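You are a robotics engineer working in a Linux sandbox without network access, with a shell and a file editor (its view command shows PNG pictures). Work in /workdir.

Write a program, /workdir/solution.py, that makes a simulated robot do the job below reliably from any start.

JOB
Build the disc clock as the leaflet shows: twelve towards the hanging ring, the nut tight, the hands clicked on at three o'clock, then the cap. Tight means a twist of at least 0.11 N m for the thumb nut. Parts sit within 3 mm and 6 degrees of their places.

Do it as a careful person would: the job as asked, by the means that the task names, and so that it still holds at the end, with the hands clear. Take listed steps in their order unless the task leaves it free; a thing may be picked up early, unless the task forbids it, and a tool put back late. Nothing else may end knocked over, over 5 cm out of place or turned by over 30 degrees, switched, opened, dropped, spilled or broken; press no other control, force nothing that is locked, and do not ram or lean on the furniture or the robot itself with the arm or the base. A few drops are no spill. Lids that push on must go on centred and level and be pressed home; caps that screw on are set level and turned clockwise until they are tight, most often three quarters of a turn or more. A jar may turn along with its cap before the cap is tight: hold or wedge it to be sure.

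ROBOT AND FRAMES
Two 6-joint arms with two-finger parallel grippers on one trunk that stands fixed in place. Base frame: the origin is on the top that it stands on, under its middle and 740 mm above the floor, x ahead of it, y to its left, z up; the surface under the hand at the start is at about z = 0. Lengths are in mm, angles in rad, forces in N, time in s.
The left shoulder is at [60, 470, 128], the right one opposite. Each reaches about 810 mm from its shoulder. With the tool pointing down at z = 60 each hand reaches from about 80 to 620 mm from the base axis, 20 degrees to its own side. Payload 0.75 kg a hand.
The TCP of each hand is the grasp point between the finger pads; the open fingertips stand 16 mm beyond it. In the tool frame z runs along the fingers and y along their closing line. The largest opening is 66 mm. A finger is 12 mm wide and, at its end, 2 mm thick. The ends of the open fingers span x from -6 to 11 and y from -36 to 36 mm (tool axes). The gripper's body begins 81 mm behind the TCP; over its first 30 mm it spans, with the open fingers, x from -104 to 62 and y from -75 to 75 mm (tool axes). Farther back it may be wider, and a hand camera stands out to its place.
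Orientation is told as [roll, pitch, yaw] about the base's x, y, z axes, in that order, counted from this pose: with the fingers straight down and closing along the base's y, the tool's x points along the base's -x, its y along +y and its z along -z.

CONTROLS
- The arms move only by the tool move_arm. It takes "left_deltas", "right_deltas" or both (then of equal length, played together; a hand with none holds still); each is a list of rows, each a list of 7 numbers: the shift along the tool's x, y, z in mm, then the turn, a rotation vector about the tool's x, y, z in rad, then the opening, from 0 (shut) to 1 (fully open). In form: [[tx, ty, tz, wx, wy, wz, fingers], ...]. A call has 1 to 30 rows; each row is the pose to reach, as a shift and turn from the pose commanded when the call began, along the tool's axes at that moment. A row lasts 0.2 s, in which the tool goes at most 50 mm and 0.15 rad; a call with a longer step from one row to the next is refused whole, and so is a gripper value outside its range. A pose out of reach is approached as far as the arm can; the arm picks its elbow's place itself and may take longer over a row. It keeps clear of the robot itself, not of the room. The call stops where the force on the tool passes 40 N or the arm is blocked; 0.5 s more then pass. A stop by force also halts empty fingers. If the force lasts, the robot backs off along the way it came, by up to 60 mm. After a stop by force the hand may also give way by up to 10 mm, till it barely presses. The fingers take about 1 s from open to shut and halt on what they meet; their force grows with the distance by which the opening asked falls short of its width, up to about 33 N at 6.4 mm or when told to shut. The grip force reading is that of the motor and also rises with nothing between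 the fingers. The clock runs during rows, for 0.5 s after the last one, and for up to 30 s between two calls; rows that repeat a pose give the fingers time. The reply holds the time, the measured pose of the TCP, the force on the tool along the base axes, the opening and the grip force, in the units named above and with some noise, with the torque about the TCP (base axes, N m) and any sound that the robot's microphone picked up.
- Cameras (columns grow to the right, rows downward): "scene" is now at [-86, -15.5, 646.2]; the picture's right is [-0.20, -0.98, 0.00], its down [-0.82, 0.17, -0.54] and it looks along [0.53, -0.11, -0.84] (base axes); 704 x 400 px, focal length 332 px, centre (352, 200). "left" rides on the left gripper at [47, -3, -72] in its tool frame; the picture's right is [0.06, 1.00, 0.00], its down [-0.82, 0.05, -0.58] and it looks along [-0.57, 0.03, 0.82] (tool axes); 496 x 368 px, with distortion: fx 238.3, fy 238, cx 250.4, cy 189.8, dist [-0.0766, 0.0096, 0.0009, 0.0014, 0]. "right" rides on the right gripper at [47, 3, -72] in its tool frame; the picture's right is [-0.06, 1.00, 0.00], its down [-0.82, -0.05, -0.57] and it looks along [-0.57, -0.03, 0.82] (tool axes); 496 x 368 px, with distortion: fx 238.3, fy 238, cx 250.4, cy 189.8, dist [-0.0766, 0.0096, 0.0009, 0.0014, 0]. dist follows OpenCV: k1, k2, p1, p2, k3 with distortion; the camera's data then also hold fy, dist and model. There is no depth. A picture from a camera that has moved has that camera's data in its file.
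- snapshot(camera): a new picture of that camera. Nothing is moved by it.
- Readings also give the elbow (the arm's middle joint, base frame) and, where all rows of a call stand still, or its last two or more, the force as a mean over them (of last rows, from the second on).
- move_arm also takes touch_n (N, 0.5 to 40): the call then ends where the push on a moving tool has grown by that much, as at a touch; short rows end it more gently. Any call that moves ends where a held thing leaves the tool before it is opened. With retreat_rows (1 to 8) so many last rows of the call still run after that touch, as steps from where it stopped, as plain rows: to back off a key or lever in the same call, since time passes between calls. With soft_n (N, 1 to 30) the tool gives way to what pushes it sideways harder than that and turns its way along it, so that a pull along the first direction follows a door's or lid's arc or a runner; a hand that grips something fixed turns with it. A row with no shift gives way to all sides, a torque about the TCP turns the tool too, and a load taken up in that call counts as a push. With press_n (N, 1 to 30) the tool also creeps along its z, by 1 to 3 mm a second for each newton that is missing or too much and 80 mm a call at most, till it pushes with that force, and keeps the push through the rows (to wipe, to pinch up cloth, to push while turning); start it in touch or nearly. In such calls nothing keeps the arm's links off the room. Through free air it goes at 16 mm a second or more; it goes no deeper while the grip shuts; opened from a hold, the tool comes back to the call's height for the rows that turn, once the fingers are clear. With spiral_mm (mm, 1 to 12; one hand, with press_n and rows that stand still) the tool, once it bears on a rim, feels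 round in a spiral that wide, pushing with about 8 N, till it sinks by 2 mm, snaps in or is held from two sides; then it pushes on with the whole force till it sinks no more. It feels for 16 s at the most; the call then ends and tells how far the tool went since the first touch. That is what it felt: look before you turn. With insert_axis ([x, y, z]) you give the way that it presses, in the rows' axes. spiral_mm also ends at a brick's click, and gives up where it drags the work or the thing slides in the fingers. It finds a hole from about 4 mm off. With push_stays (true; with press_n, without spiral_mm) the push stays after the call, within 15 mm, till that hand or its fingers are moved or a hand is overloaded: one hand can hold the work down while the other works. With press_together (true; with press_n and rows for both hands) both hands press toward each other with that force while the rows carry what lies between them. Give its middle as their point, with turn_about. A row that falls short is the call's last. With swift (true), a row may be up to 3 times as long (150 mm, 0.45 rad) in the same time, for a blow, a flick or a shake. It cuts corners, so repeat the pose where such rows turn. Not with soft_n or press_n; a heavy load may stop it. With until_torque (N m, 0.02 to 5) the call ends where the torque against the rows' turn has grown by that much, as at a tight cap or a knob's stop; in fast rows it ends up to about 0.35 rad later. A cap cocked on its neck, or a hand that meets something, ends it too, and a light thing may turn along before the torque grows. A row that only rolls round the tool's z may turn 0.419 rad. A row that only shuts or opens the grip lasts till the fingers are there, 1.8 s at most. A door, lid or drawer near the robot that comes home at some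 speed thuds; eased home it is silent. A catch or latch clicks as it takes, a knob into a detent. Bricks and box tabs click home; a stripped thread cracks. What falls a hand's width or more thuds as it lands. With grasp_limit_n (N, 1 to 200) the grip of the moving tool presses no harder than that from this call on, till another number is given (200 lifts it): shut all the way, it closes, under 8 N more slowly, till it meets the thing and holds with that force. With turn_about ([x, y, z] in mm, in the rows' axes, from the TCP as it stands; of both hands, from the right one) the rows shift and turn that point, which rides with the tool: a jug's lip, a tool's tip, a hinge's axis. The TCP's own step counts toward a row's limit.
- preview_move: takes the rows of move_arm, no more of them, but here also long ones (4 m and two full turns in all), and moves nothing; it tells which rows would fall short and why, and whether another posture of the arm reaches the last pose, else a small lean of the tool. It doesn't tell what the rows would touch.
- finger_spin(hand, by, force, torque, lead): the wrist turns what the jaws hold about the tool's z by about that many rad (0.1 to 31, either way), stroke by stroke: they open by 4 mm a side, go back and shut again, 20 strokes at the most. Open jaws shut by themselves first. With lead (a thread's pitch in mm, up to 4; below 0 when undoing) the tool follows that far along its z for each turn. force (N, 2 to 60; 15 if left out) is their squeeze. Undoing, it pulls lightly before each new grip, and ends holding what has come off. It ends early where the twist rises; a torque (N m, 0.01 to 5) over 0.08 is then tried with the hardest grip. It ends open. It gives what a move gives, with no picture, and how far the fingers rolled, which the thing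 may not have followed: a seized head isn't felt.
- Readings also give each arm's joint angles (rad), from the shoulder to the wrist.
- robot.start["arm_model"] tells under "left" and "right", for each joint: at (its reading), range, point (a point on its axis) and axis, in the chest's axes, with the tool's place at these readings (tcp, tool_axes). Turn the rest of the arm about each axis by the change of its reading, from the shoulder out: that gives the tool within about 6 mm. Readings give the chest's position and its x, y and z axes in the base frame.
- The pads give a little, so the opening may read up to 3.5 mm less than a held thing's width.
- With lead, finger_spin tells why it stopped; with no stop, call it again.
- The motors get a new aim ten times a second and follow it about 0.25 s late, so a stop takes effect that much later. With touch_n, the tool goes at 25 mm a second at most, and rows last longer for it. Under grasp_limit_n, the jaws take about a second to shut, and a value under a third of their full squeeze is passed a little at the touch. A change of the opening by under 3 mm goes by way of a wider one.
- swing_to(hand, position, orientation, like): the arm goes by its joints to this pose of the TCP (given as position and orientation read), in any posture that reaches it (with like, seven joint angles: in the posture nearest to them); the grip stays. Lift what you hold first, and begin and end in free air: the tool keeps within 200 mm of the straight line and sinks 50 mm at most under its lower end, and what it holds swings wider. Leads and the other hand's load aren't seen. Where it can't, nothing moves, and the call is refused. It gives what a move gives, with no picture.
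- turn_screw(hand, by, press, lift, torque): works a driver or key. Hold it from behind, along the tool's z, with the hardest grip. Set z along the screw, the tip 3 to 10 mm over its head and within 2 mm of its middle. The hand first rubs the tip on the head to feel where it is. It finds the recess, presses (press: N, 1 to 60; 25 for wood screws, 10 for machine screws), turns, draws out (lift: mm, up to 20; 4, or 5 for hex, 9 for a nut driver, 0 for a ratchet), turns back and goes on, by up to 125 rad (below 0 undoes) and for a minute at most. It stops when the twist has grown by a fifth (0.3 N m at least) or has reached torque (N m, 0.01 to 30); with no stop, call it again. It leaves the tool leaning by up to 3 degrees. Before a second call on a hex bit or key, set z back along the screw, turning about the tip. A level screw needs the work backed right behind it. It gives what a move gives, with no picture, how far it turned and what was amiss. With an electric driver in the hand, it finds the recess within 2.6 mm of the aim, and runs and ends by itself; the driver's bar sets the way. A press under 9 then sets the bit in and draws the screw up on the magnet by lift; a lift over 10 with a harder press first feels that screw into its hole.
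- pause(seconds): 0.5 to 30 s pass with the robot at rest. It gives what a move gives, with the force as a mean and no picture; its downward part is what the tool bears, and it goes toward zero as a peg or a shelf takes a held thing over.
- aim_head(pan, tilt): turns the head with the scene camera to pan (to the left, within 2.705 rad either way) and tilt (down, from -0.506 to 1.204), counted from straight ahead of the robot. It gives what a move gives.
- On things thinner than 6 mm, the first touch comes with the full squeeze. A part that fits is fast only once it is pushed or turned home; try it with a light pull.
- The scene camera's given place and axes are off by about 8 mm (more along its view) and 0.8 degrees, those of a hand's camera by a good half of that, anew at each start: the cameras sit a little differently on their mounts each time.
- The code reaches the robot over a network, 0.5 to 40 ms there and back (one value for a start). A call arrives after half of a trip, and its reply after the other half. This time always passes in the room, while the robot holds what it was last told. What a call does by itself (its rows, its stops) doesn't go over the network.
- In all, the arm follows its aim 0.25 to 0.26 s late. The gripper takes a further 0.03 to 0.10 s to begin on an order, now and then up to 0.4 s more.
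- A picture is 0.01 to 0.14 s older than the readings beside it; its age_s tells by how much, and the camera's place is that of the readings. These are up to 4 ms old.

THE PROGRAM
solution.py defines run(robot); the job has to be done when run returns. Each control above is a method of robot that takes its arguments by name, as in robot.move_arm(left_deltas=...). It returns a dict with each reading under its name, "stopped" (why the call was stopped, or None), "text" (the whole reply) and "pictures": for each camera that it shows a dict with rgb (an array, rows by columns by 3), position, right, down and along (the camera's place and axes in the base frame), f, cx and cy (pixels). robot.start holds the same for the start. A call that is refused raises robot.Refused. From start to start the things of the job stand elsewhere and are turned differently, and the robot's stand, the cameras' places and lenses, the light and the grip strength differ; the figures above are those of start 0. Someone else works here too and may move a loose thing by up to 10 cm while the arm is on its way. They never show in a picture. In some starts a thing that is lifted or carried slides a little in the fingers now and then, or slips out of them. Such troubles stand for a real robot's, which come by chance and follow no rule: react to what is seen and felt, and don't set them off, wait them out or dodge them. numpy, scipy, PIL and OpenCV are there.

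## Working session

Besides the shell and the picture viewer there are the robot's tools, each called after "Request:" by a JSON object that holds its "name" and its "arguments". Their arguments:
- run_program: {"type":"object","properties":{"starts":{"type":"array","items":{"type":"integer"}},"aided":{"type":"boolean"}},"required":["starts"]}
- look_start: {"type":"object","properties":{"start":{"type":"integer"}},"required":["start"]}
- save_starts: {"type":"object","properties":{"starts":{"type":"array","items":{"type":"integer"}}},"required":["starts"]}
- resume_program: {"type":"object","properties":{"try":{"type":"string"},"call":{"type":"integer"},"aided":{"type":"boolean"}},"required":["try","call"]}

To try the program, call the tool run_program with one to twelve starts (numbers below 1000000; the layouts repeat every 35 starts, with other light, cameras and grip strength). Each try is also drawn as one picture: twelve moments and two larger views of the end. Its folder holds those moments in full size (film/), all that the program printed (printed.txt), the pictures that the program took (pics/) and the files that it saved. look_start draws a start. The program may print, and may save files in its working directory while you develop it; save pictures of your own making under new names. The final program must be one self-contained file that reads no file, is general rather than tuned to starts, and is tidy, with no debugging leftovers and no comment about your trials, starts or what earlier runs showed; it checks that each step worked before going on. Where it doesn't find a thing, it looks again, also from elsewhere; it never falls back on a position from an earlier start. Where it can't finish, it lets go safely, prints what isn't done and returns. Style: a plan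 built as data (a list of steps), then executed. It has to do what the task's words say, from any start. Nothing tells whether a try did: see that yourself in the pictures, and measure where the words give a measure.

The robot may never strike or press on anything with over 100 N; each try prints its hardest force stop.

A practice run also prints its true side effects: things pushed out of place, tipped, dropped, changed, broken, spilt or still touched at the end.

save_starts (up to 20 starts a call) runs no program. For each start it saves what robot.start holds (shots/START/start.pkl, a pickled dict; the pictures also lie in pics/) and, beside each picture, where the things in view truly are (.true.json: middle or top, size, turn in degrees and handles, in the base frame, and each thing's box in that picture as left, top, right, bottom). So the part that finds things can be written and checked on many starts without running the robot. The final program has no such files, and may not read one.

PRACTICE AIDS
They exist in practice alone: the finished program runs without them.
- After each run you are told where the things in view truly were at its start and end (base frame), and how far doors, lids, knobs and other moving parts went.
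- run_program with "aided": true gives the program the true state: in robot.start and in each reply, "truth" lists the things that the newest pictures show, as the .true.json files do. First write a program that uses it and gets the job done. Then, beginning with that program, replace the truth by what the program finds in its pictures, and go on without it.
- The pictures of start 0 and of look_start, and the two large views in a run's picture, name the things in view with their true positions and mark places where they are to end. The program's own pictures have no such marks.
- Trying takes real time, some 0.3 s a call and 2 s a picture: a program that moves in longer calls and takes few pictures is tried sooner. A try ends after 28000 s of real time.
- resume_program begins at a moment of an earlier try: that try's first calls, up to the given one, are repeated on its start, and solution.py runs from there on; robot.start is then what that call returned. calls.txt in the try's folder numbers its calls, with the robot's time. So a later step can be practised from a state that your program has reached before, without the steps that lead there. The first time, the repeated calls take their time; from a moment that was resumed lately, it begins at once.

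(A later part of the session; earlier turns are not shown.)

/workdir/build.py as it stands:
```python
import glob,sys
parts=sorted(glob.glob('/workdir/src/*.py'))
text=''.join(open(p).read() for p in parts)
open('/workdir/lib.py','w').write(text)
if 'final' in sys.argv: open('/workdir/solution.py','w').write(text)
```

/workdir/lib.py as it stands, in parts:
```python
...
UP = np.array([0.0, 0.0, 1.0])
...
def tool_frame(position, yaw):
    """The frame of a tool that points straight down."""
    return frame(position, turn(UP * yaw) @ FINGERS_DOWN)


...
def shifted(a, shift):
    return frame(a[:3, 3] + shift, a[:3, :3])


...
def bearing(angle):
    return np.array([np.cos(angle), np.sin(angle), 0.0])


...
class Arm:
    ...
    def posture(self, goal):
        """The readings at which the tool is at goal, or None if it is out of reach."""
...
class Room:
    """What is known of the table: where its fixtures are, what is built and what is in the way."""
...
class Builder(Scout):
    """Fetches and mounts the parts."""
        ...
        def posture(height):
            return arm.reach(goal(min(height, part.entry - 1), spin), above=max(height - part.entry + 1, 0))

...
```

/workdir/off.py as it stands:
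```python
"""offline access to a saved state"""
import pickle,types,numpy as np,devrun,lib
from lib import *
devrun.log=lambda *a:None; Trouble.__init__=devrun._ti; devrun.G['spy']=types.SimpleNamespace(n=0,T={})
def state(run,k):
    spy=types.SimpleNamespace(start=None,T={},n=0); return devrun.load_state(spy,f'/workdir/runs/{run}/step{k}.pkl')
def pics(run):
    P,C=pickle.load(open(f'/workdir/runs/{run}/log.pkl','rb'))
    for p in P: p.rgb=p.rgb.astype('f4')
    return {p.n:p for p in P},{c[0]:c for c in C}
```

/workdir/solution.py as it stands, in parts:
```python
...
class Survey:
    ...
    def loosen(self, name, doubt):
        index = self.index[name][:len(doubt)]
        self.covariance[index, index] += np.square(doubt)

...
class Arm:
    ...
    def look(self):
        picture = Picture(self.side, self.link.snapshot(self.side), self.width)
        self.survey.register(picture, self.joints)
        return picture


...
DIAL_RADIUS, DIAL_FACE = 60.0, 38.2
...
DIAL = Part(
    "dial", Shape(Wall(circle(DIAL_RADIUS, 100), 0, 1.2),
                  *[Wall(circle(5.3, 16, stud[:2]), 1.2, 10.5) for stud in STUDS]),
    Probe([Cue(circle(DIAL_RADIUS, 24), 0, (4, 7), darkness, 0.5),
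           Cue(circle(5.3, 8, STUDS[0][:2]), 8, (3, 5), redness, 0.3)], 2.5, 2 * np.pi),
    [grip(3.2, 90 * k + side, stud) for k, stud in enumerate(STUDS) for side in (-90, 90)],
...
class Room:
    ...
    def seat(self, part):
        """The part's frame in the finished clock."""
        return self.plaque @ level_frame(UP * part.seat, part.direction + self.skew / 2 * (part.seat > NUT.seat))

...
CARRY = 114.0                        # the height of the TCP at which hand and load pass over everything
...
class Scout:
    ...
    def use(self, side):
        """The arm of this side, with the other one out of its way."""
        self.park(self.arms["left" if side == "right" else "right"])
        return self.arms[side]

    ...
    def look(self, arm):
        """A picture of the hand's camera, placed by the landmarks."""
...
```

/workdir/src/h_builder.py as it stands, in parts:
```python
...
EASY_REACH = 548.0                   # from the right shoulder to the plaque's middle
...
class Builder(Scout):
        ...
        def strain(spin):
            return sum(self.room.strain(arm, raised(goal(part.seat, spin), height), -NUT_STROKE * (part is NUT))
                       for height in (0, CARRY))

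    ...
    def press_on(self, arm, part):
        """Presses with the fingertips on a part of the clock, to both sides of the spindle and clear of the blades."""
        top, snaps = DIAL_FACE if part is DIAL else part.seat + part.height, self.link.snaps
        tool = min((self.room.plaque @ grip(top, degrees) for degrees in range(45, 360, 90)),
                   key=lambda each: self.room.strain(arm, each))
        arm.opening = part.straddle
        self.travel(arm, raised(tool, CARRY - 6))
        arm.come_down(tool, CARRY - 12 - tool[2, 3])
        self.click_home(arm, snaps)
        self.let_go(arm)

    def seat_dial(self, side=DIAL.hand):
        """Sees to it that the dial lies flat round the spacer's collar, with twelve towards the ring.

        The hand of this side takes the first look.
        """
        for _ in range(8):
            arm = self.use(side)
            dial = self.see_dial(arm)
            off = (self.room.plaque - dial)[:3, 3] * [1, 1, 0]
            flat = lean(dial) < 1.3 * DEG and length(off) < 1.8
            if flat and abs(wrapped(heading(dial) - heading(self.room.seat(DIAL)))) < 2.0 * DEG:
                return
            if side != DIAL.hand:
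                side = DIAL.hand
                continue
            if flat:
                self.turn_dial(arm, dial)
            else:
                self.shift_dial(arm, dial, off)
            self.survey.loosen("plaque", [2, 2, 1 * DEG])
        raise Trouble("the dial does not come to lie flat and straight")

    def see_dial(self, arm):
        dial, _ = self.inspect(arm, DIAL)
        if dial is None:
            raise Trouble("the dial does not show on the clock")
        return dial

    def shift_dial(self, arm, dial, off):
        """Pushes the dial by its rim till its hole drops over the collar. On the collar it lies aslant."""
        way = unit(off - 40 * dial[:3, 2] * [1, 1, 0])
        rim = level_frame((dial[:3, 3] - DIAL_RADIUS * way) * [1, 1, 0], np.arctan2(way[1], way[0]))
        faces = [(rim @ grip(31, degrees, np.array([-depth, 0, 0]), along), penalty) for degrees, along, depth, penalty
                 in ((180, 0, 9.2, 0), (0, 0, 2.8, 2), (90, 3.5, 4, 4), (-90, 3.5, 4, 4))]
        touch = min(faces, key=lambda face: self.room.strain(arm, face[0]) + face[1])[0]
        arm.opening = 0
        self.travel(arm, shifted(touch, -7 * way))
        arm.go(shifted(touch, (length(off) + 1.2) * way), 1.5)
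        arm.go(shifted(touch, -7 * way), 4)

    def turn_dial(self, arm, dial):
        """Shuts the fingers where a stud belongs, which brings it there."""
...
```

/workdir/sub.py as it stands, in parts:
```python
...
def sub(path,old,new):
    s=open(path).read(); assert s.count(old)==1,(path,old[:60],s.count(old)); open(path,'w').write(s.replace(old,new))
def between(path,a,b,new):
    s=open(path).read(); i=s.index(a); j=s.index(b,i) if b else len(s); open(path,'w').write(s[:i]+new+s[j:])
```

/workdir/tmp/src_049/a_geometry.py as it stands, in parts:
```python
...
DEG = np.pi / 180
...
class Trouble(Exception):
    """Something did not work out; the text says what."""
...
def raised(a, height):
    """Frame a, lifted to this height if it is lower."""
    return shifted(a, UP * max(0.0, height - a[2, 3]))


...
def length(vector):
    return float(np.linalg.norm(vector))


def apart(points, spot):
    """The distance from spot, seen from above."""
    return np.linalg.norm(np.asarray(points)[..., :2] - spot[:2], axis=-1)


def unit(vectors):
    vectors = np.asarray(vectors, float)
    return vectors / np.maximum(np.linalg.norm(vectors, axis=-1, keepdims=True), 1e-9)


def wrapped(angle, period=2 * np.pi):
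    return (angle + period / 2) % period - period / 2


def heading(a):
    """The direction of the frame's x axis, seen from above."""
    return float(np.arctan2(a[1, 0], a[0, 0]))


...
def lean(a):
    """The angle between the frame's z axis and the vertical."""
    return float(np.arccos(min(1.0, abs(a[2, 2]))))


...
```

Request:
{"name": "run_program", "arguments": {"starts": [200,201,202,203,204,205,206,207,208,209,210,211]}}

```text
start 200: the program ran to its end; ended at 824 s after 463 calls; force stops 0; side effects: none; picture: runs/051_start200/film.png
truly, at the start (base frame, mm): clock plaque middle [187.0, 46.0, 10.0], turned 175.0 degrees; rubber spacer middle [162.0, -301.0, 10.0], turned -16.0 degrees; painted dial middle [133.0, 255.0, 35.0], turned -44.0 degrees; brass washer middle [273.0, -260.0, 18.0], turned -90.0 degrees; clock movement middle [235.0, -109.0, 40.0], turned -28.0 degrees; thumb nut middle [216.0, -284.0, 14.0], turned -56.0 degrees; hour hand middle [138.0, -194.0, 21.0], turned -90.0 degrees; minute hand middle [147.0, -125.0, 21.0], turned -90.0 degrees; clock leaflet middle [435.0, 7.0, 133.0], turned -90.0 degrees; clock parts board middle [198.0, -185.0, 12.0], turned -90.0 degrees; dial rest middle [133.0, 255.0, 18.0], turned -69.0 degrees
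truly, at the end (base frame, mm): clock plaque middle [180.0, 25.0, 10.0], turned 170.0 degrees; rubber spacer middle [182.0, 33.0, 34.0], turned 23.0 degrees; painted dial middle [182.0, 33.0, 42.0], turned 170.0 degrees; brass washer middle [181.0, 34.0, 39.0], turned -7.0 degrees; clock movement middle [182.0, 34.0, 43.0], turned 80.0 degrees; thumb nut middle [182.0, 34.0, 44.0], turned -41.0 degrees; hour hand middle [168.0, 36.0, 55.0], turned 170.0 degrees; minute hand middle [178.0, 10.0, 64.0], turned 170.0 degrees; centre cap middle [182.0, 34.0, 75.0], turned -176.0 degrees; clock parts board middle [198.0, -185.0, 12.0], turned -90.0 degrees; dial rest middle [133.0, 255.0, 18.0], turned -69.0 degrees; clock leaflet middle [435.0, 7.0, 133.0], turned -90.0 degrees; brush box middle [270.0, -723.0, 10.0], turned 1.0 degrees
The clock is built.

start 201: the program ran to its end; ended at 1022 s after 551 calls; force stops 0; side effects: none; picture: runs/051_start201/film.png
truly, at the start (base frame, mm): clock plaque middle [218.0, 109.0, 10.0], turned -174.0 degrees; rubber spacer middle [336.0, -201.0, 5.0], turned -32.0 degrees; painted dial middle [192.0, 321.0, 35.0], turned -53.0 degrees; brass washer middle [273.0, -210.0, 18.0], turned -90.0 degrees; clock movement middle [289.0, -111.0, 40.0], turned 84.0 degrees; thumb nut middle [213.0, -210.0, 14.0], turned -90.0 degrees; hour hand middle [138.0, -144.0, 21.0], turned -90.0 degrees; minute hand middle [147.0, -75.0, 21.0], turned -90.0 degrees; centre cap middle [178.0, -182.0, 15.0], turned -123.0 degrees; clock leaflet middle [444.0, 62.0, 133.0], turned -87.0 degrees; clock parts board middle [198.0, -135.0, 12.0], turned -90.0 degrees; dial rest middle [192.0, 321.0, 18.0],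 turned -78.0 degrees
truly, at the end (base frame, mm): clock plaque middle [177.0, 55.0, 10.0], turned 172.0 degrees; rubber spacer middle [178.0, 64.0, 34.0], turned -155.0 degrees; painted dial middle [178.0, 64.0, 42.0], turned 173.0 degrees; brass washer middle [178.0, 65.0, 39.0], turned -66.0 degrees; clock movement middle [178.0, 64.0, 43.0], turned 82.0 degrees; thumb nut middle [178.0, 64.0, 44.0], turned 70.0 degrees; hour hand middle [164.0, 66.0, 55.0], turned 172.0 degrees; minute hand middle [175.0, 40.0, 64.0], turned 172.0 degrees; centre cap middle [178.0, 64.0, 75.0], turned -72.0 degrees; dial rest middle [192.0, 321.0, 18.0], turned -78.0 degrees; clock parts board middle [197.0, -135.0, 12.0], turned -90.0 degrees; clock leaflet middle [444.0, 62.0, 133.0], turned -87.0 degrees; brush box middle [270.0, -673.0, 10.0], turned 1.0 degrees
The clock is built.

start 202: the program ran to its end; ended at 914 s after 502 calls; force stops 0; side effects: none; picture: runs/051_start202/film.png
truly, at the start (base frame, mm): clock plaque middle [169.0, 19.0, 10.0], turned -98.0 degrees; rubber spacer middle [298.0, -253.0, 5.0], turned 97.0 degrees; painted dial middle [139.0, 205.0, 35.0], turned -69.0 degrees; brass washer middle [218.0, -314.0, 18.0], turned -93.0 degrees; clock movement middle [199.0, -140.0, 40.0], turned 80.0 degrees; thumb nut middle [168.0, -338.0, 14.0], turned -81.0 degrees; hour hand middle [86.0, -242.0, 21.0], turned -93.0 degrees; minute hand middle [98.0, -173.0, 21.0], turned -93.0 degrees; centre cap middle [145.0, -276.0, 15.0], turned 85.0 degrees; clock leaflet middle [383.0, 24.0, 133.0], turned -92.0 degrees; dial rest middle [139.0, 205.0, 18.0], turned -94.0 degrees; clock parts board middle [147.0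, -235.0, 12.0], turned -93.0 degrees
truly, at the end (base frame, mm): clock plaque middle [159.0, 1.0, 10.0], turned -103.0 degrees; rubber spacer middle [150.0, 3.0, 34.0], turned 105.0 degrees; painted dial middle [151.0, 3.0, 42.0], turned -103.0 degrees; brass washer middle [151.0, 3.0, 39.0], turned -56.0 degrees; clock movement middle [150.0, 3.0, 43.0], turned -13.0 degrees; thumb nut middle [150.0, 3.0, 44.0], turned 91.0 degrees; hour hand middle [147.0, -11.0, 55.0], turned -103.0 degrees; minute hand middle [173.0, -2.0, 64.0], turned -103.0 degrees; centre cap middle [150.0, 3.0, 75.0], turned 26.0 degrees; clock parts board middle [147.0, -235.0, 12.0], turned -93.0 degrees; dial rest middle [138.0, 205.0, 18.0], turned -94.0 degrees; clock leaflet middle [383.0, 24.0, 133.0], turned -92.0 degrees
The clock is built.

start 203: the program ran to its end; ended at 921 s after 508 calls; force stops 0; side effects: none; picture: runs/051_start203/film.png
truly, at the start (base frame, mm): clock plaque middle [191.0, -4.0, 10.0], turned 125.0 degrees; rubber spacer middle [115.0, -335.0, 14.0], turned -7.0 degrees; painted dial middle [198.0, 206.0, 35.0], turned -74.0 degrees; brass washer middle [273.0, -310.0, 18.0], turned -90.0 degrees; clock movement middle [375.0, -308.0, 31.0], turned 117.0 degrees; thumb nut middle [182.0, -318.0, 14.0], turned -94.0 degrees; hour hand middle [138.0, -244.0, 21.0], turned -90.0 degrees; minute hand middle [147.0, -175.0, 21.0], turned -90.0 degrees; centre cap middle [205.0, -216.0, 15.0], turned -113.0 degrees; clock leaflet middle [437.0, 86.0, 133.0], turned -85.0 degrees; dial rest middle [198.0, 206.0, 18.0], turned -99.0 degrees; clock parts board middle [198.0, -235.0, 12.0], turned -90.0 degrees
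truly, at the end (base frame, mm): clock plaque middle [168.0, -10.0, 10.0], turned 108.0 degrees; rubber spacer middle [178.0, -7.0, 34.0], turned -36.0 degrees; painted dial middle [177.0, -8.0, 42.0], turned 108.0 degrees; brass washer middle [177.0, -8.0, 39.0], turned -55.0 degrees; clock movement middle [177.0, -7.0, 43.0], turned 108.0 degrees; thumb nut middle [177.0, -7.0, 44.0], turned 98.0 degrees; hour hand middle [173.0, 6.0, 55.0], turned 108.0 degrees; minute hand middle [154.0, -14.0, 64.0], turned 107.0 degrees; centre cap middle [177.0, -7.0, 75.0], turned -51.0 degrees; clock parts board middle [197.0, -234.0, 12.0], turned -90.0 degrees; dial rest middle [197.0, 208.0, 18.0], turned -99.0 degrees; clock leaflet middle [437.0, 86.0, 133.0], turned -85.0 degrees
The clock is built.

start 204: the program ran to its end; ended at 809 s after 471 calls; force stops 0; side effects: none; picture: runs/051_start204/film.png
truly, at the start (base frame, mm): clock plaque middle [216.0, 52.0, 10.0], turned -93.0 degrees; rubber spacer middle [178.0, -305.0, 9.0], turned -177.0 degrees; painted dial middle [199.0, 264.0, 35.0], turned -54.0 degrees; brass washer middle [273.0, -260.0, 18.0], turned -90.0 degrees; clock movement middle [224.0, -129.0, 40.0], turned 93.0 degrees; thumb nut middle [213.0, -260.0, 14.0], turned -90.0 degrees; hour hand middle [138.0, -194.0, 21.0], turned -90.0 degrees; minute hand middle [147.0, -125.0, 21.0], turned -90.0 degrees; centre cap middle [198.0, -221.0, 15.0], turned -68.0 degrees; clock leaflet middle [425.0, 27.0, 133.0], turned -90.0 degrees; clock parts board middle [198.0, -185.0, 12.0], turned -90.0 degrees; dial rest middle [199.0, 264.0, 18.0], turned -79.0 degrees
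truly, at the end (base frame, mm): clock plaque middle [186.0, 21.0, 10.0], turned -117.0 degrees; rubber spacer middle [178.0, 25.0, 34.0], turned 146.0 degrees; painted dial middle [179.0, 25.0, 42.0], turned -116.0 degrees; brass washer middle [179.0, 24.0, 39.0], turned -112.0 degrees; clock movement middle [178.0, 25.0, 43.0], turned 154.0 degrees; thumb nut middle [178.0, 25.0, 44.0], turned 5.0 degrees; hour hand middle [172.0, 12.0, 55.0], turned -117.0 degrees; minute hand middle [199.0, 14.0, 64.0], turned -117.0 degrees; centre cap middle [178.0, 25.0, 75.0], turned -51.0 degrees; dial rest middle [199.0, 264.0, 18.0], turned -79.0 degrees; clock parts board middle [199.0, -185.0, 12.0], turned -90.0 degrees; clock leaflet middle [425.0, 27.0, 133.0], turned -90.0 degrees; brush box middle [270.0, -723.0, 10.0], turned 1.0 degrees
The clock is built.

start 205: the program ran to its end; ended at 847 s after 478 calls; force stops 0; side effects: none; picture: runs/051_start205/film.png
truly, at the start (base frame, mm): clock plaque middle [196.0, 48.0, 10.0], turned -4.0 degrees; rubber spacer middle [336.0, -276.0, 5.0], turned 177.0 degrees; painted dial middle [136.0, 237.0, 35.0], turned -45.0 degrees; brass washer middle [273.0, -260.0, 18.0], turned -90.0 degrees; clock movement middle [75.0, -227.0, 37.0], turned 156.0 degrees; thumb nut middle [186.0, -255.0, 14.0], turned 118.0 degrees; hour hand middle [138.0, -194.0, 21.0], turned -90.0 degrees; minute hand middle [147.0, -125.0, 21.0], turned -90.0 degrees; centre cap middle [243.0, -185.0, 15.0], turned -92.0 degrees; clock leaflet middle [423.0, 128.0, 133.0], turned -92.0 degrees; clock parts board middle [198.0, -185.0, 12.0], turned -90.0 degrees; dial rest middle [136.0, 237.0, 18.0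], turned -70.0 degrees
truly, at the end (base frame, mm): clock plaque middle [177.0, 20.0, 10.0], turned -16.0 degrees; rubber spacer middle [174.0, 11.0, 34.0], turned -146.0 degrees; painted dial middle [175.0, 12.0, 42.0], turned -17.0 degrees; brass washer middle [175.0, 11.0, 39.0], turned -14.0 degrees; clock movement middle [174.0, 11.0, 43.0], turned 74.0 degrees; thumb nut middle [174.0, 11.0, 44.0], turned -142.0 degrees; hour hand middle [188.0, 7.0, 55.0], turned -16.0 degrees; minute hand middle [181.0, 34.0, 64.0], turned -17.0 degrees; centre cap middle [174.0, 11.0, 75.0], turned -31.0 degrees; clock parts board middle [198.0, -187.0, 12.0], turned -90.0 degrees; dial rest middle [135.0, 238.0, 18.0], turned -70.0 degrees; clock leaflet middle [423.0, 128.0, 133.0], turned -92.0 degrees; brush box middle [270.0, -723.0, 10.0], turned 1.0 degrees
The clock is built.

start 206: the program ran to its end; ended at 973 s after 529 calls; force stops 0; side effects: none; picture: runs/051_start206/film.png
truly, at the start (base frame, mm): clock plaque middle [172.0, 98.0, 10.0], turned -81.0 degrees; rubber spacer middle [89.0, -279.0, 5.0], turned -125.0 degrees; painted dial middle [149.0, 317.0, 35.0], turned -33.0 degrees; brass washer middle [273.0, -210.0, 18.0], turned -90.0 degrees; clock movement middle [67.0, -136.0, 36.0], turned 150.0 degrees; thumb nut middle [213.0, -210.0, 14.0], turned -90.0 degrees; hour hand middle [138.0, -144.0, 21.0], turned -90.0 degrees; minute hand middle [147.0, -75.0, 21.0], turned -90.0 degrees; centre cap middle [182.0, -143.0, 15.0], turned -80.0 degrees; clock leaflet middle [439.0, 15.0, 133.0], turned -84.0 degrees; clock parts board middle [198.0, -135.0, 12.0], turned -90.0 degrees; dial rest middle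 [149.0, 317.0, 18.0], turned -58.0 degrees
truly, at the end (base frame, mm): clock plaque middle [134.0, 36.0, 10.0], turned -89.0 degrees; rubber spacer middle [125.0, 36.0, 34.0], turned -63.0 degrees; painted dial middle [125.0, 36.0, 42.0], turned -88.0 degrees; clock movement middle [125.0, 36.0, 43.0], turned -179.0 degrees; thumb nut middle [125.0, 36.0, 44.0], turned 92.0 degrees; hour hand middle [125.0, 22.0, 55.0], turned -90.0 degrees; minute hand middle [149.0, 35.0, 64.0], turned -93.0 degrees; centre cap middle [125.0, 36.0, 75.0], turned 15.0 degrees; dial rest middle [149.0, 317.0, 18.0], turned -58.0 degrees; clock parts board middle [198.0, -143.0, 12.0], turned -89.0 degrees; brush box middle [270.0, -673.0, 10.0], turned 1.0 degrees; clock leaflet middle [439.0, 15.0, 133.0], turned -84.0 degrees
The clock is built.

start 207: the program ran to its end; ended at 968 s after 528 calls; force stops 0; side effects: none; picture: runs/051_start207/film.png
truly, at the start (base frame, mm): clock plaque middle [180.0, 21.0, 10.0], turned -88.0 degrees; rubber spacer middle [70.0, -130.0, 5.0], turned -97.0 degrees; painted dial middle [199.0, 282.0, 35.0], turned -91.0 degrees; brass washer middle [273.0, -260.0, 18.0], turned -90.0 degrees; clock movement middle [290.0, -138.0, 40.0], turned -177.0 degrees; thumb nut middle [228.0, -286.0, 14.0], turned -76.0 degrees; hour hand middle [138.0, -194.0, 21.0], turned -90.0 degrees; minute hand middle [147.0, -125.0, 21.0], turned -90.0 degrees; centre cap middle [202.0, -237.0, 15.0], turned 129.0 degrees; clock leaflet middle [444.0, 53.0, 133.0], turned -92.0 degrees; clock parts board middle [198.0, -185.0, 12.0], turned -90.0 degrees; dial rest middle [199.0, 282.0, 18.0], turned -116.0 degrees
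truly, at the end (base frame, mm): clock plaque middle [162.0, 3.0, 10.0], turned -99.0 degrees; rubber spacer middle [153.0, 4.0, 34.0], turned 162.0 degrees; painted dial middle [154.0, 4.0, 42.0], turned -100.0 degrees; brass washer middle [154.0, 4.0, 39.0], turned -8.0 degrees; clock movement middle [154.0, 5.0, 43.0], turned 81.0 degrees; thumb nut middle [154.0, 5.0, 44.0], turned 106.0 degrees; hour hand middle [151.0, -9.0, 55.0], turned -99.0 degrees; minute hand middle [177.0, 1.0, 64.0], turned -99.0 degrees; centre cap middle [154.0, 5.0, 75.0], turned 89.0 degrees; dial rest middle [199.0, 282.0, 18.0], turned -116.0 degrees; clock parts board middle [198.0, -186.0, 12.0], turned -90.0 degrees; clock leaflet middle [444.0, 53.0, 133.0], turned -92.0 degrees; brush box middle [270.0, -723.0, 10.0], turned 1.0 degrees
The clock is built.

start 208: the program ran to its end; ended at 792 s after 450 calls; force stops 0; side effects: none; picture: runs/051_start208/film.png
truly, at the start (base frame, mm): clock plaque middle [212.0, 63.0, 10.0], turned -91.0 degrees; rubber spacer middle [172.0, -356.0, 5.0], turned 86.0 degrees; painted dial middle [189.0, 274.0, 35.0], turned -56.0 degrees; brass washer middle [285.0, -232.0, 18.0], turned -85.0 degrees; clock movement middle [295.0, -86.0, 40.0], turned -179.0 degrees; thumb nut middle [188.0, -209.0, 14.0], turned -171.0 degrees; hour hand middle [145.0, -178.0, 21.0], turned -85.0 degrees; minute hand middle [148.0, -108.0, 21.0], turned -85.0 degrees; clock leaflet middle [444.0, 35.0, 133.0], turned -88.0 degrees; clock parts board middle [204.0, -164.0, 12.0], turned -85.0 degrees; dial rest middle [189.0, 274.0, 18.0], turned -81.0 degrees
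truly, at the end (base frame, mm): clock plaque middle [199.0, 30.0, 10.0], turned -103.0 degrees; rubber spacer middle [190.0, 32.0, 34.0], turned 118.0 degrees; painted dial middle [190.0, 32.0, 42.0], turned -102.0 degrees; brass washer middle [191.0, 32.0, 39.0], turned -25.0 degrees; clock movement middle [191.0, 32.0, 43.0], turned 167.0 degrees; thumb nut middle [191.0, 32.0, 44.0], turned -13.0 degrees; hour hand middle [187.0, 18.0, 55.0], turned -102.0 degrees; minute hand middle [214.0, 27.0, 64.0], turned -102.0 degrees; centre cap middle [191.0, 32.0, 75.0], turned -167.0 degrees; dial rest middle [189.0, 273.0, 18.0], turned -81.0 degrees; clock parts board middle [204.0, -167.0, 12.0], turned -86.0 degrees; clock leaflet middle [444.0, 35.0, 133.0], turned -88.0 degrees; brush box middle [270.0, -723.0, 10.0], turned 1.0 degrees
The clock is built.

start 209: the program ran to its end; ended at 866 s after 463 calls; force stops 0; side effects: none; picture: runs/051_start209/film.png
truly, at the start (base frame, mm): clock plaque middle [168.0, 46.0, 10.0], turned 7.0 degrees; rubber spacer middle [188.0, -324.0, 5.0], turned 20.0 degrees; painted dial middle [87.0, 265.0, 35.0], turned -37.0 degrees; brass washer middle [223.0, -260.0, 18.0], turned -90.0 degrees; clock movement middle [14.0, -251.0, 35.0], turned 170.0 degrees; thumb nut middle [125.0, -269.0, 14.0], turned -165.0 degrees; hour hand middle [88.0, -194.0, 21.0], turned -90.0 degrees; minute hand middle [97.0, -125.0, 21.0], turned -90.0 degrees; clock leaflet middle [386.0, 5.0, 133.0], turned -92.0 degrees; clock parts board middle [148.0, -185.0, 12.0], turned -90.0 degrees; dial rest middle [87.0, 265.0, 18.0], turned -62.0 degrees; brush box middle [220.0, -723.0, 10.0], turned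 1.0 degrees
truly, at the end (base frame, mm): clock plaque middle [160.0, 33.0, 10.0], turned 1.0 degrees; rubber spacer middle [160.0, 23.0, 34.0], turned -9.0 degrees; painted dial middle [160.0, 23.0, 42.0], turned 2.0 degrees; brass washer middle [160.0, 24.0, 39.0], turned 5.0 degrees; clock movement middle [160.0, 24.0, 43.0], turned -179.0 degrees; thumb nut middle [160.0, 24.0, 44.0], turned -87.0 degrees; hour hand middle [175.0, 24.0, 55.0], turned 2.0 degrees; minute hand middle [160.0, 47.0, 64.0], turned 1.0 degrees; centre cap middle [160.0, 24.0, 75.0], turned -145.0 degrees; clock parts board middle [147.0, -187.0, 12.0], turned -90.0 degrees; dial rest middle [87.0, 265.0, 18.0], turned -62.0 degrees; clock leaflet middle [386.0, 5.0, 133.0], turned -92.0 degrees; brush box middle [220.0, -723.0, 10.0], turned 1.0 degrees
The clock is built.

start 210: the program ran to its end; ended at 292 s after 169 calls; force stops 0; side effects: none; picture: runs/051_start210/film.png
truly, at the start (base frame, mm): clock plaque middle [211.0, -20.0, 10.0], turned -5.0 degrees; rubber spacer middle [219.0, -431.0, 5.0], turned -90.0 degrees; painted dial middle [150.0, 224.0, 35.0], turned -39.0 degrees; brass washer middle [273.0, -310.0, 18.0], turned -90.0 degrees; clock movement middle [364.0, -285.0, 31.0], turned -158.0 degrees; thumb nut middle [163.0, -303.0, 14.0], turned 6.0 degrees; hour hand middle [138.0, -244.0, 21.0], turned -90.0 degrees; minute hand middle [147.0, -175.0, 21.0], turned -90.0 degrees; centre cap middle [277.0, -234.0, 15.0], turned -91.0 degrees; clock leaflet middle [431.0, -10.0, 133.0], turned -91.0 degrees; clock parts board middle [198.0, -235.0, 12.0], turned -90.0 degrees; dial rest middle [150.0, 224.0, 18.0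], turned -64.0 degrees
truly, at the end (base frame, mm): clock plaque middle [210.0, -20.0, 10.0], turned -5.0 degrees; rubber spacer middle [208.0, -29.0, 34.0], turned -42.0 degrees; painted dial middle [209.0, -32.0, 43.0], turned 0.0 degrees; brass washer middle [273.0, -310.0, 18.0], turned -90.0 degrees; clock movement middle [209.0, -29.0, 43.0], turned -5.0 degrees; thumb nut middle [163.0, -303.0, 14.0], turned 6.0 degrees; hour hand middle [138.0, -244.0, 21.0], turned -90.0 degrees; minute hand middle [147.0, -175.0, 21.0], turned -90.0 degrees; centre cap middle [277.0, -234.0, 15.0], turned -91.0 degrees; clock parts board middle [198.0, -235.0, 12.0], turned -90.0 degrees; dial rest middle [150.0, 224.0, 18.0], turned -64.0 degrees; clock leaflet middle [431.0, -10.0, 133.0], turned -91.0 degrees
Gave up: the left hand cannot reach [ 214. -104.   47.].
Not done: centre the dial on the spacer; put the washer on; start the nut on its thread; see that the dial still lies right; screw the nut tight; see that the dial has stayed straight; click the hour hand on at three; click the minute hand on at twelve; press the cap on.

start 211: the program ran to its end; ended at 1061 s after 560 calls; force stops 0; side effects: none; picture: runs/051_start211/film.png
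truly, at the start (base frame, mm): clock plaque middle [161.0, 51.0, 10.0], turned -179.0 degrees; rubber spacer middle [81.0, -215.0, 10.0], turned -131.0 degrees; painted dial middle [174.0, 235.0, 35.0], turned -80.0 degrees; brass washer middle [273.0, -260.0, 18.0], turned -90.0 degrees; clock movement middle [386.0, -234.0, 31.0], turned -112.0 degrees; thumb nut middle [191.0, -286.0, 14.0], turned 46.0 degrees; hour hand middle [138.0, -194.0, 21.0], turned -90.0 degrees; minute hand middle [147.0, -125.0, 21.0], turned -90.0 degrees; centre cap middle [282.0, -167.0, 15.0], turned 162.0 degrees; clock leaflet middle [433.0, 48.0, 133.0], turned -92.0 degrees; dial rest middle [174.0, 235.0, 18.0], turned -105.0 degrees; clock parts board middle [198.0, -185.0, 12.0], turned -90.0 degrees
truly, at the end (base frame, mm): clock plaque middle [135.0, 31.0, 10.0], turned 154.0 degrees; rubber spacer middle [139.0, 38.0, 34.0], turned 116.0 degrees; painted dial middle [139.0, 38.0, 42.0], turned 153.0 degrees; brass washer middle [139.0, 39.0, 39.0], turned -25.0 degrees; clock movement middle [139.0, 39.0, 43.0], turned 64.0 degrees; thumb nut middle [139.0, 39.0, 44.0], turned -53.0 degrees; hour hand middle [126.0, 45.0, 55.0], turned 153.0 degrees; minute hand middle [128.0, 17.0, 64.0], turned 154.0 degrees; centre cap middle [139.0, 39.0, 75.0], turned -90.0 degrees; clock parts board middle [198.0, -185.0, 12.0], turned -90.0 degrees; dial rest middle [174.0, 235.0, 18.0], turned -105.0 degrees; clock leaflet middle [433.0, 48.0, 133.0], turned -92.0 degrees; brush box middle [270.0, -723.0, 10.0], turned 1.0 degrees
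The clock is built.
```

```bash
cd /workdir; cat endv.py; python3 endv.py 051; cat > tt9.py <<'E'
from off import *
b=state('050_start180',8); arm=b.arms['left']; sh=arm.chain.shoulder
for z in (47,114):
    for yaw in (0,1.57,3.14,-1.57):
        ok=[d for d in range(540,640,2) if arm.posture(tool_frame(sh*[1,1,0]+d*bearing(-1.3)+z*UP,yaw)) is not None]
        print(z,yaw,max(ok,default=None),end='; ')
E
python3 tt9.py
```

```text
"""montage of the last hand picture of each try: endv.py run"""
import sys,glob,cv2,numpy as np
out=[]
for d in sorted(glob.glob(f'runs/{sys.argv[1]}_*')):
    f=sorted(glob.glob(d+'/pics/*_right.png'))[-1]; im=cv2.imread(f)[20:300,90:410]
    im=cv2.resize(im,None,fx=1.25,fy=1.25,interpolation=cv2.INTER_CUBIC); cv2.putText(im,d.split('_')[-1],(5,20),0,0.6,(0,255,255),2); out.append(im)
while len(out)%3: out.append(out[0]*0)
cv2.imwrite('tmp/a.png',np.vstack([np.hstack(out[i:i+3]) for i in range(0,len(out),3)]))
47 0 592; 47 1.57 592; 47 3.14 592; 47 -1.57 592; 114 0 576; 114 1.57 576; 114 3.14 576; 114 -1.57 576; 
```

View /workdir/tmp/a.png

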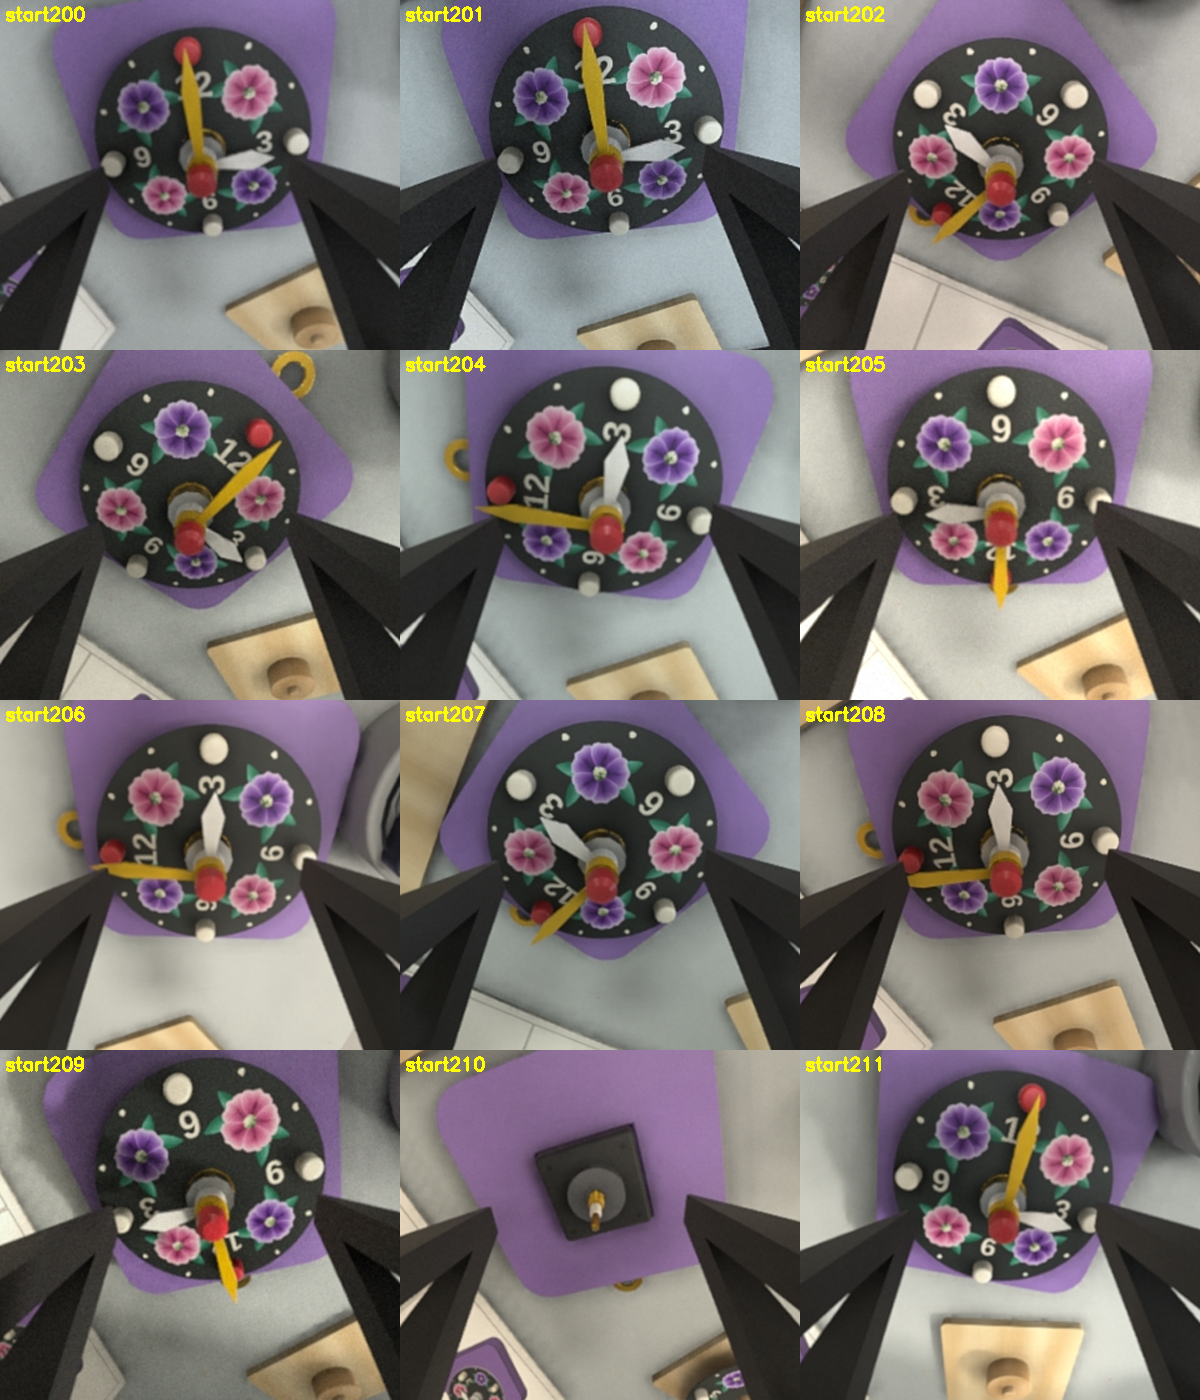

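```bash
cd /workdir && python3 - <<'E'
from sub import *
between(H,'''    def seat_dial(self, side=DIAL.hand):
''','''    def see_dial(self, arm):
''','''    def seat_dial(self, side=DIAL.hand):
        """Sees to it that the dial lies flat round the spacer's collar, with twelve towards the ring.

        The hand of this side takes the first look. The left one sets it right, unless the rim to push is too far.
        """
        for _ in range(9):
            arm = self.use(side)
            dial = self.see_dial(arm)
            off = (self.room.plaque - dial)[:3, 3] * [1, 1, 0]
            flat = lean(dial) < 1.3 * DEG and length(off) < 1.8
            if flat and abs(wrapped(heading(dial) - heading(self.room.seat(DIAL)))) < 2.0 * DEG:
                return
            way = unit(off - 40 * dial[:3, 2] * [1, 1, 0])
            reach = apart(dial[:3, 3] - DIAL_RADIUS * way, self.arms["left"].chain.shoulder) + 15 * (side == "right")
            side = "left" if flat or reach < EASY_REACH else "right"
            if side != arm.side:
                continue
            if flat:
                self.turn_dial(arm, dial)
            else:
                self.shift_dial(arm, dial, way, length(off))
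            self.survey.loosen("plaque", [2, 2, 1 * DEG])
        raise Trouble("the dial does not come to lie flat and straight")

''')
sub(H,'''    def shift_dial(self, arm, dial, off):
        """Pushes the dial by its rim till its hole drops over the collar. On the collar it lies aslant."""
        way = unit(off - 40 * dial[:3, 2] * [1, 1, 0])
''','''    def shift_dial(self, arm, dial, way, distance):
        """Pushes the dial this way by its rim, so that its hole drops over the collar on which it lies aslant."""
''')
sub(H,'(length(off) + 1.2) * way','(distance + 1.2) * way')
sub(H,'''                   key=lambda each: self.room.strain(arm, each))
        arm.opening = DIAL.width + 12''','''                   key=lambda each: max(self.room.strain(arm, each), self.room.strain(arm, raised(each, CARRY))))
        arm.opening = DIAL.width + 12''')
E
grep -n "def seat_dial" -A56 src/h_builder.py; grep -n "^def unit" -A4 src/a_geometry.py; grep -n "^def raised" -A4 src/a_geometry.py; python3 build.py; python3 build.py final; awk 'length>120' solution.py; python3 -c "import solution"; cp solution.py tmp/final_052.py
```

```text
422:    def seat_dial(self, side=DIAL.hand):
423-        """Sees to it that the dial lies flat round the spacer's collar, with twelve towards the ring.
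424-
425-        The hand of this side takes the first look. The left one sets it right, unless the rim to push is too far.
426-        """
427-        for _ in range(9):
428-            arm = self.use(side)
429-            dial = self.see_dial(arm)
430-            off = (self.room.plaque - dial)[:3, 3] * [1, 1, 0]
431-            flat = lean(dial) < 1.3 * DEG and length(off) < 1.8
432-            if flat and abs(wrapped(heading(dial) - heading(self.room.seat(DIAL)))) < 2.0 * DEG:
433-                return
434-            way = unit(off - 40 * dial[:3, 2] * [1, 1, 0])
435-            reach = apart(dial[:3, 3] - DIAL_RADIUS * way, self.arms["left"].chain.shoulder) + 15 * (side == "right")
436-            side = "left" if flat or reach < EASY_REACH else "right"
437-            if side != arm.side:
438-                continue
439-            if flat:
440-                self.turn_dial(arm, dial)
441-            else:
442-                self.shift_dial(arm, dial, way, length(off))
443-            self.survey.loosen("plaque", [2, 2, 1 * DEG])
444-        raise Trouble("the dial does not come to lie flat and straight")
445-
446-    def see_dial(self, arm):
447-        dial, _ = self.inspect(arm, DIAL)
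448-        if dial is None:
449-            raise Trouble("the dial does not show on the clock")
450-        return dial
451-
452-    def shift_dial(self, arm, dial, way, distance):
453-        """Pushes the dial this way by its rim, so that its hole drops over the collar on which it lies aslant."""
454-        rim = level_frame((dial[:3, 3] - DIAL_RADIUS * way) * [1, 1, 0], np.arctan2(way[1], way[0]))
455-        faces = [(rim @ grip(31, degrees, np.array([-depth, 0, 0]), along), penalty) for degrees, along, depth, penalty
456-                 in ((180, 0, 9.2, 0), (0, 0, 2.8, 2), (90, 3.5, 4, 4), (-90, 3.5, 4, 4))]
457-        touch = min(faces, key=lambda face: self.room.strain(arm, face[0]) + face[1])[0]
458-        arm.opening = 0
459-        self.travel(arm, shifted(touch, -7 * way))
460-        arm.go(shifted(touch, (distance + 1.2) * way), 1.5)
461-        arm.go(shifted(touch, -7 * way), 4)
462-
463-    def turn_dial(self, arm, dial):
464-        """Shuts the fingers where a stud belongs, which brings it there."""
465-        straight = level_frame(dial[:3, 3] * [1, 1, 0] + DIAL.seat * UP, heading(self.room.seat(DIAL)))
466-        tool = min((straight @ grip(5, 90 * k + side, stud) for k, stud in enumerate(STUDS) for side in (0, 180)),
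467-                   key=lambda each: max(self.room.strain(arm, each), self.room.strain(arm, raised(each, CARRY))))
468-        arm.opening = DIAL.width + 12 + 2 * length(placed(dial, STUDS[0]) - placed(straight, STUDS[0]))
469-        self.travel(arm, shifted(tool, 20 * UP))
470-        arm.come_down(tool, 12)
471-        arm.grip(0, LIGHT_SQUEEZE)
472-        self.let_go(arm)
473-
474-    # ------------------------------------------------------------ the nut
475-
476-    def take_nut(self, arm, roll, along, tips, squeeze):
477-        """Grips the nut on its thread, with the wrist at this roll and the fingertips at this height."""
478-        def goal():
90:def unit(vectors):
91-    vectors = np.asarray(vectors, float)
92-    return vectors / np.maximum(np.linalg.norm(vectors, axis=-1, keepdims=True), 1e-9)
93-
94-
61:def raised(a, height):
62-    """Frame a, lifted to this height if it is lower."""
63-    return shifted(a, UP * max(0.0, height - a[2, 3]))
64-
65-
```

```bash
cd /workdir && cat > ex10.py <<'E'
"""logged runs up to the seated dial, which is put on a little to the right"""
import sys; sys.path.insert(0,'/workdir')
import devrun,lib,numpy as np
from lib import *
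def main(robot):
    put,seat=Builder.put_on,Room.seat
    def put_on(b,arm,part):
        if part is DIAL: Room.seat=lambda r,p: shifted(seat(r,p),np.array([0.5,-2.3,0]))
        try: put(b,arm,part)
        finally: Room.seat=seat
    Builder.put_on=put_on
    sh=Builder.shift_dial
    def shift(b,arm,dial,way,d): print('shift',arm.side,way.round(1),round(d,1)); sh(b,arm,dial,way,d)
    Builder.shift_dial=shift
    devrun.main(robot,0,8)
E
printf 'import sys; sys.path.insert(0,"/workdir")\nimport ex10\ndef run(robot): ex10.main(robot)\n' > solution.py
```

```text
(no output)
```

Request:
{"name": "run_program", "arguments": {"starts": [210,175,187,168], "aided": true}}

```text
start 210: the program ran to its end; ended at 310 s after 172 calls; force stops 0; side effects: none; picture: runs/052_start210/film.png
truly, at the start (base frame, mm): clock plaque middle [211.0, -20.0, 10.0], turned -5.0 degrees; rubber spacer middle [219.0, -431.0, 5.0], turned -90.0 degrees; painted dial middle [150.0, 224.0, 35.0], turned -39.0 degrees; brass washer middle [273.0, -310.0, 18.0], turned -90.0 degrees; clock movement middle [364.0, -285.0, 31.0], turned -158.0 degrees; thumb nut middle [163.0, -303.0, 14.0], turned 6.0 degrees; hour hand middle [138.0, -244.0, 21.0], turned -90.0 degrees; minute hand middle [147.0, -175.0, 21.0], turned -90.0 degrees; centre cap middle [277.0, -234.0, 15.0], turned -91.0 degrees; clock leaflet middle [431.0, -10.0, 133.0], turned -91.0 degrees; clock parts board middle [198.0, -235.0, 12.0], turned -90.0 degrees; dial rest middle [150.0, 224.0, 18.0], turned -64.0 degrees
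truly, at the end (base frame, mm): clock plaque middle [212.0, -22.0, 10.0], turned -5.0 degrees; rubber spacer middle [211.0, -31.0, 34.0], turned -43.0 degrees; painted dial middle [211.0, -30.0, 43.0], turned -4.0 degrees; brass washer middle [273.0, -310.0, 18.0], turned -90.0 degrees; clock movement middle [211.0, -31.0, 43.0], turned -5.0 degrees; thumb nut middle [163.0, -303.0, 14.0], turned 6.0 degrees; hour hand middle [138.0, -244.0, 21.0], turned -90.0 degrees; minute hand middle [147.0, -175.0, 21.0], turned -90.0 degrees; centre cap middle [277.0, -234.0, 15.0], turned -91.0 degrees; clock leaflet middle [431.0, -10.0, 133.0], turned -91.0 degrees; clock parts board middle [198.0, -235.0, 12.0], turned -90.0 degrees; dial rest middle [150.0, 224.0, 18.0], turned -64.0 degrees
shift right [ 0.  1. -0.] 3.7
OK 0@0 1@4 2@12 3@12 4@23 5@23 6@71 7@117 8@162 end@172 [] snaps 1 pops 0
[] real 381 cpu 8

start 175: the program ran to its end; ended at 381 s after 206 calls; force stops 0; side effects: none; picture: runs/052_start175/film.png
truly, at the start (base frame, mm): clock plaque middle [211.0, -20.0, 10.0], turned -5.0 degrees; rubber spacer middle [219.0, -431.0, 5.0], turned -90.0 degrees; painted dial middle [150.0, 224.0, 35.0], turned -39.0 degrees; brass washer middle [273.0, -310.0, 18.0], turned -90.0 degrees; clock movement middle [364.0, -285.0, 31.0], turned -158.0 degrees; thumb nut middle [163.0, -303.0, 14.0], turned 6.0 degrees; hour hand middle [138.0, -244.0, 21.0], turned -90.0 degrees; minute hand middle [147.0, -175.0, 21.0], turned -90.0 degrees; centre cap middle [277.0, -234.0, 15.0], turned -91.0 degrees; clock leaflet middle [431.0, -10.0, 133.0], turned -91.0 degrees; dial rest middle [150.0, 224.0, 18.0], turned -64.0 degrees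; clock parts board middle [198.0, -235.0, 12.0], turned -90.0 degrees
truly, at the end (base frame, mm): clock plaque middle [211.0, -20.0, 10.0], turned -5.0 degrees; rubber spacer middle [210.0, -29.0, 34.0], turned -22.0 degrees; painted dial middle [210.0, -28.0, 43.0], turned -3.0 degrees; brass washer middle [273.0, -310.0, 18.0], turned -90.0 degrees; clock movement middle [210.0, -29.0, 43.0], turned -5.0 degrees; thumb nut middle [163.0, -303.0, 14.0], turned 6.0 degrees; hour hand middle [138.0, -244.0, 21.0], turned -90.0 degrees; minute hand middle [147.0, -175.0, 21.0], turned -90.0 degrees; centre cap middle [277.0, -234.0, 15.0], turned -91.0 degrees; clock leaflet middle [431.0, -10.0, 133.0], turned -91.0 degrees; clock parts board middle [198.0, -235.0, 12.0], turned -90.0 degrees; dial rest middle [150.0, 224.0, 18.0], turned -64.0 degrees
shift right [-0.1  1.  -0. ] 3.2
OK 0@0 1@4 2@12 3@12 4@23 5@23 6@85 7@152 8@196 end@206 [] snaps 1 pops 0
['37:the movement does not sit straight in the fingers', '100:the right arm was stopped (stopped in row 20 (right hand): the held thing left the tool; the commanded pose is now the measured one)'] real 475 cpu 12

start 187: the program ran to its end; ended at 338 s after 192 calls; force stops 0; side effects: none; picture: runs/052_start187/film.png
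truly, at the start (base frame, mm): clock plaque middle [216.0, -10.0, 10.0], turned 178.0 degrees; rubber spacer middle [107.0, -352.0, 10.0], turned 0.0 degrees; painted dial middle [152.0, 225.0, 35.0], turned -66.0 degrees; brass washer middle [273.0, -310.0, 18.0], turned -90.0 degrees; clock movement middle [58.0, -190.0, 35.0], turned -153.0 degrees; thumb nut middle [176.0, -273.0, 14.0], turned 125.0 degrees; hour hand middle [138.0, -244.0, 21.0], turned -90.0 degrees; minute hand middle [147.0, -175.0, 21.0], turned -90.0 degrees; centre cap middle [209.0, -221.0, 15.0], turned -103.0 degrees; clock leaflet middle [433.0, 7.0, 133.0], turned -88.0 degrees; clock parts board middle [198.0, -235.0, 12.0], turned -90.0 degrees; dial rest middle [152.0, 225.0, 18.0], turned -91.0 degrees
truly, at the end (base frame, mm): clock plaque middle [215.0, -11.0, 10.0], turned 178.0 degrees; rubber spacer middle [215.0, -1.0, 34.0], turned -54.0 degrees; painted dial middle [215.0, -1.0, 43.0], turned -180.0 degrees; brass washer middle [273.0, -310.0, 18.0], turned -90.0 degrees; clock movement middle [215.0, -2.0, 43.0], turned 178.0 degrees; thumb nut middle [176.0, -273.0, 14.0], turned 125.0 degrees; hour hand middle [138.0, -244.0, 21.0], turned -90.0 degrees; minute hand middle [147.0, -175.0, 21.0], turned -90.0 degrees; centre cap middle [209.0, -221.0, 15.0], turned -103.0 degrees; clock leaflet middle [433.0, 7.0, 133.0], turned -88.0 degrees; clock parts board middle [198.0, -235.0, 12.0], turned -90.0 degrees; dial rest middle [151.0, 226.0, 18.0], turned -91.0 degrees
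shift right [-0.2  1.  -0. ] 2.2
OK 0@0 1@4 2@12 3@12 4@23 5@23 6@67 7@134 8@182 end@192 [] snaps 1 pops 0
['80:the spacer does not sit straight in the fingers'] real 416 cpu 10

start 168: the program ran to its end; ended at 336 s after 195 calls; force stops 0; side effects: none; picture: runs/052_start168/film.png
truly, at the start (base frame, mm): clock plaque middle [191.0, -4.0, 10.0], turned 125.0 degrees; rubber spacer middle [115.0, -335.0, 14.0], turned -7.0 degrees; painted dial middle [198.0, 206.0, 35.0], turned -74.0 degrees; brass washer middle [273.0, -310.0, 18.0], turned -90.0 degrees; clock movement middle [375.0, -308.0, 31.0], turned 117.0 degrees; thumb nut middle [182.0, -318.0, 14.0], turned -94.0 degrees; hour hand middle [138.0, -244.0, 21.0], turned -90.0 degrees; minute hand middle [147.0, -175.0, 21.0], turned -90.0 degrees; centre cap middle [205.0, -216.0, 15.0], turned -113.0 degrees; clock parts board middle [198.0, -235.0, 12.0], turned -90.0 degrees; dial rest middle [198.0, 206.0, 18.0], turned -99.0 degrees; clock leaflet middle [437.0, 86.0, 133.0], turned -86.0 degrees
truly, at the end (base frame, mm): clock plaque middle [188.0, -6.0, 10.0], turned 124.0 degrees; rubber spacer middle [195.0, -2.0, 34.0], turned -34.0 degrees; painted dial middle [195.0, -1.0, 43.0], turned 127.0 degrees; brass washer middle [273.0, -310.0, 18.0], turned -90.0 degrees; clock movement middle [195.0, -1.0, 43.0], turned 124.0 degrees; thumb nut middle [182.0, -318.0, 14.0], turned -94.0 degrees; hour hand middle [138.0, -244.0, 21.0], turned -90.0 degrees; minute hand middle [147.0, -175.0, 21.0], turned -90.0 degrees; centre cap middle [205.0, -216.0, 15.0], turned -113.0 degrees; dial rest middle [197.0, 209.0, 18.0], turned -99.0 degrees; clock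 parts board middle [198.0, -235.0, 12.0], turned -90.0 degrees; clock leaflet middle [437.0, 86.0, 133.0], turned -86.0 degrees
shift left [ 1.   0.1 -0. ] 2.0
OK 0@0 1@4 2@12 3@12 4@23 5@23 6@69 7@136 8@187 end@195 [] snaps 1 pops 0
['81:the spacer does not sit straight in the fingers'] real 420 cpu 9
```

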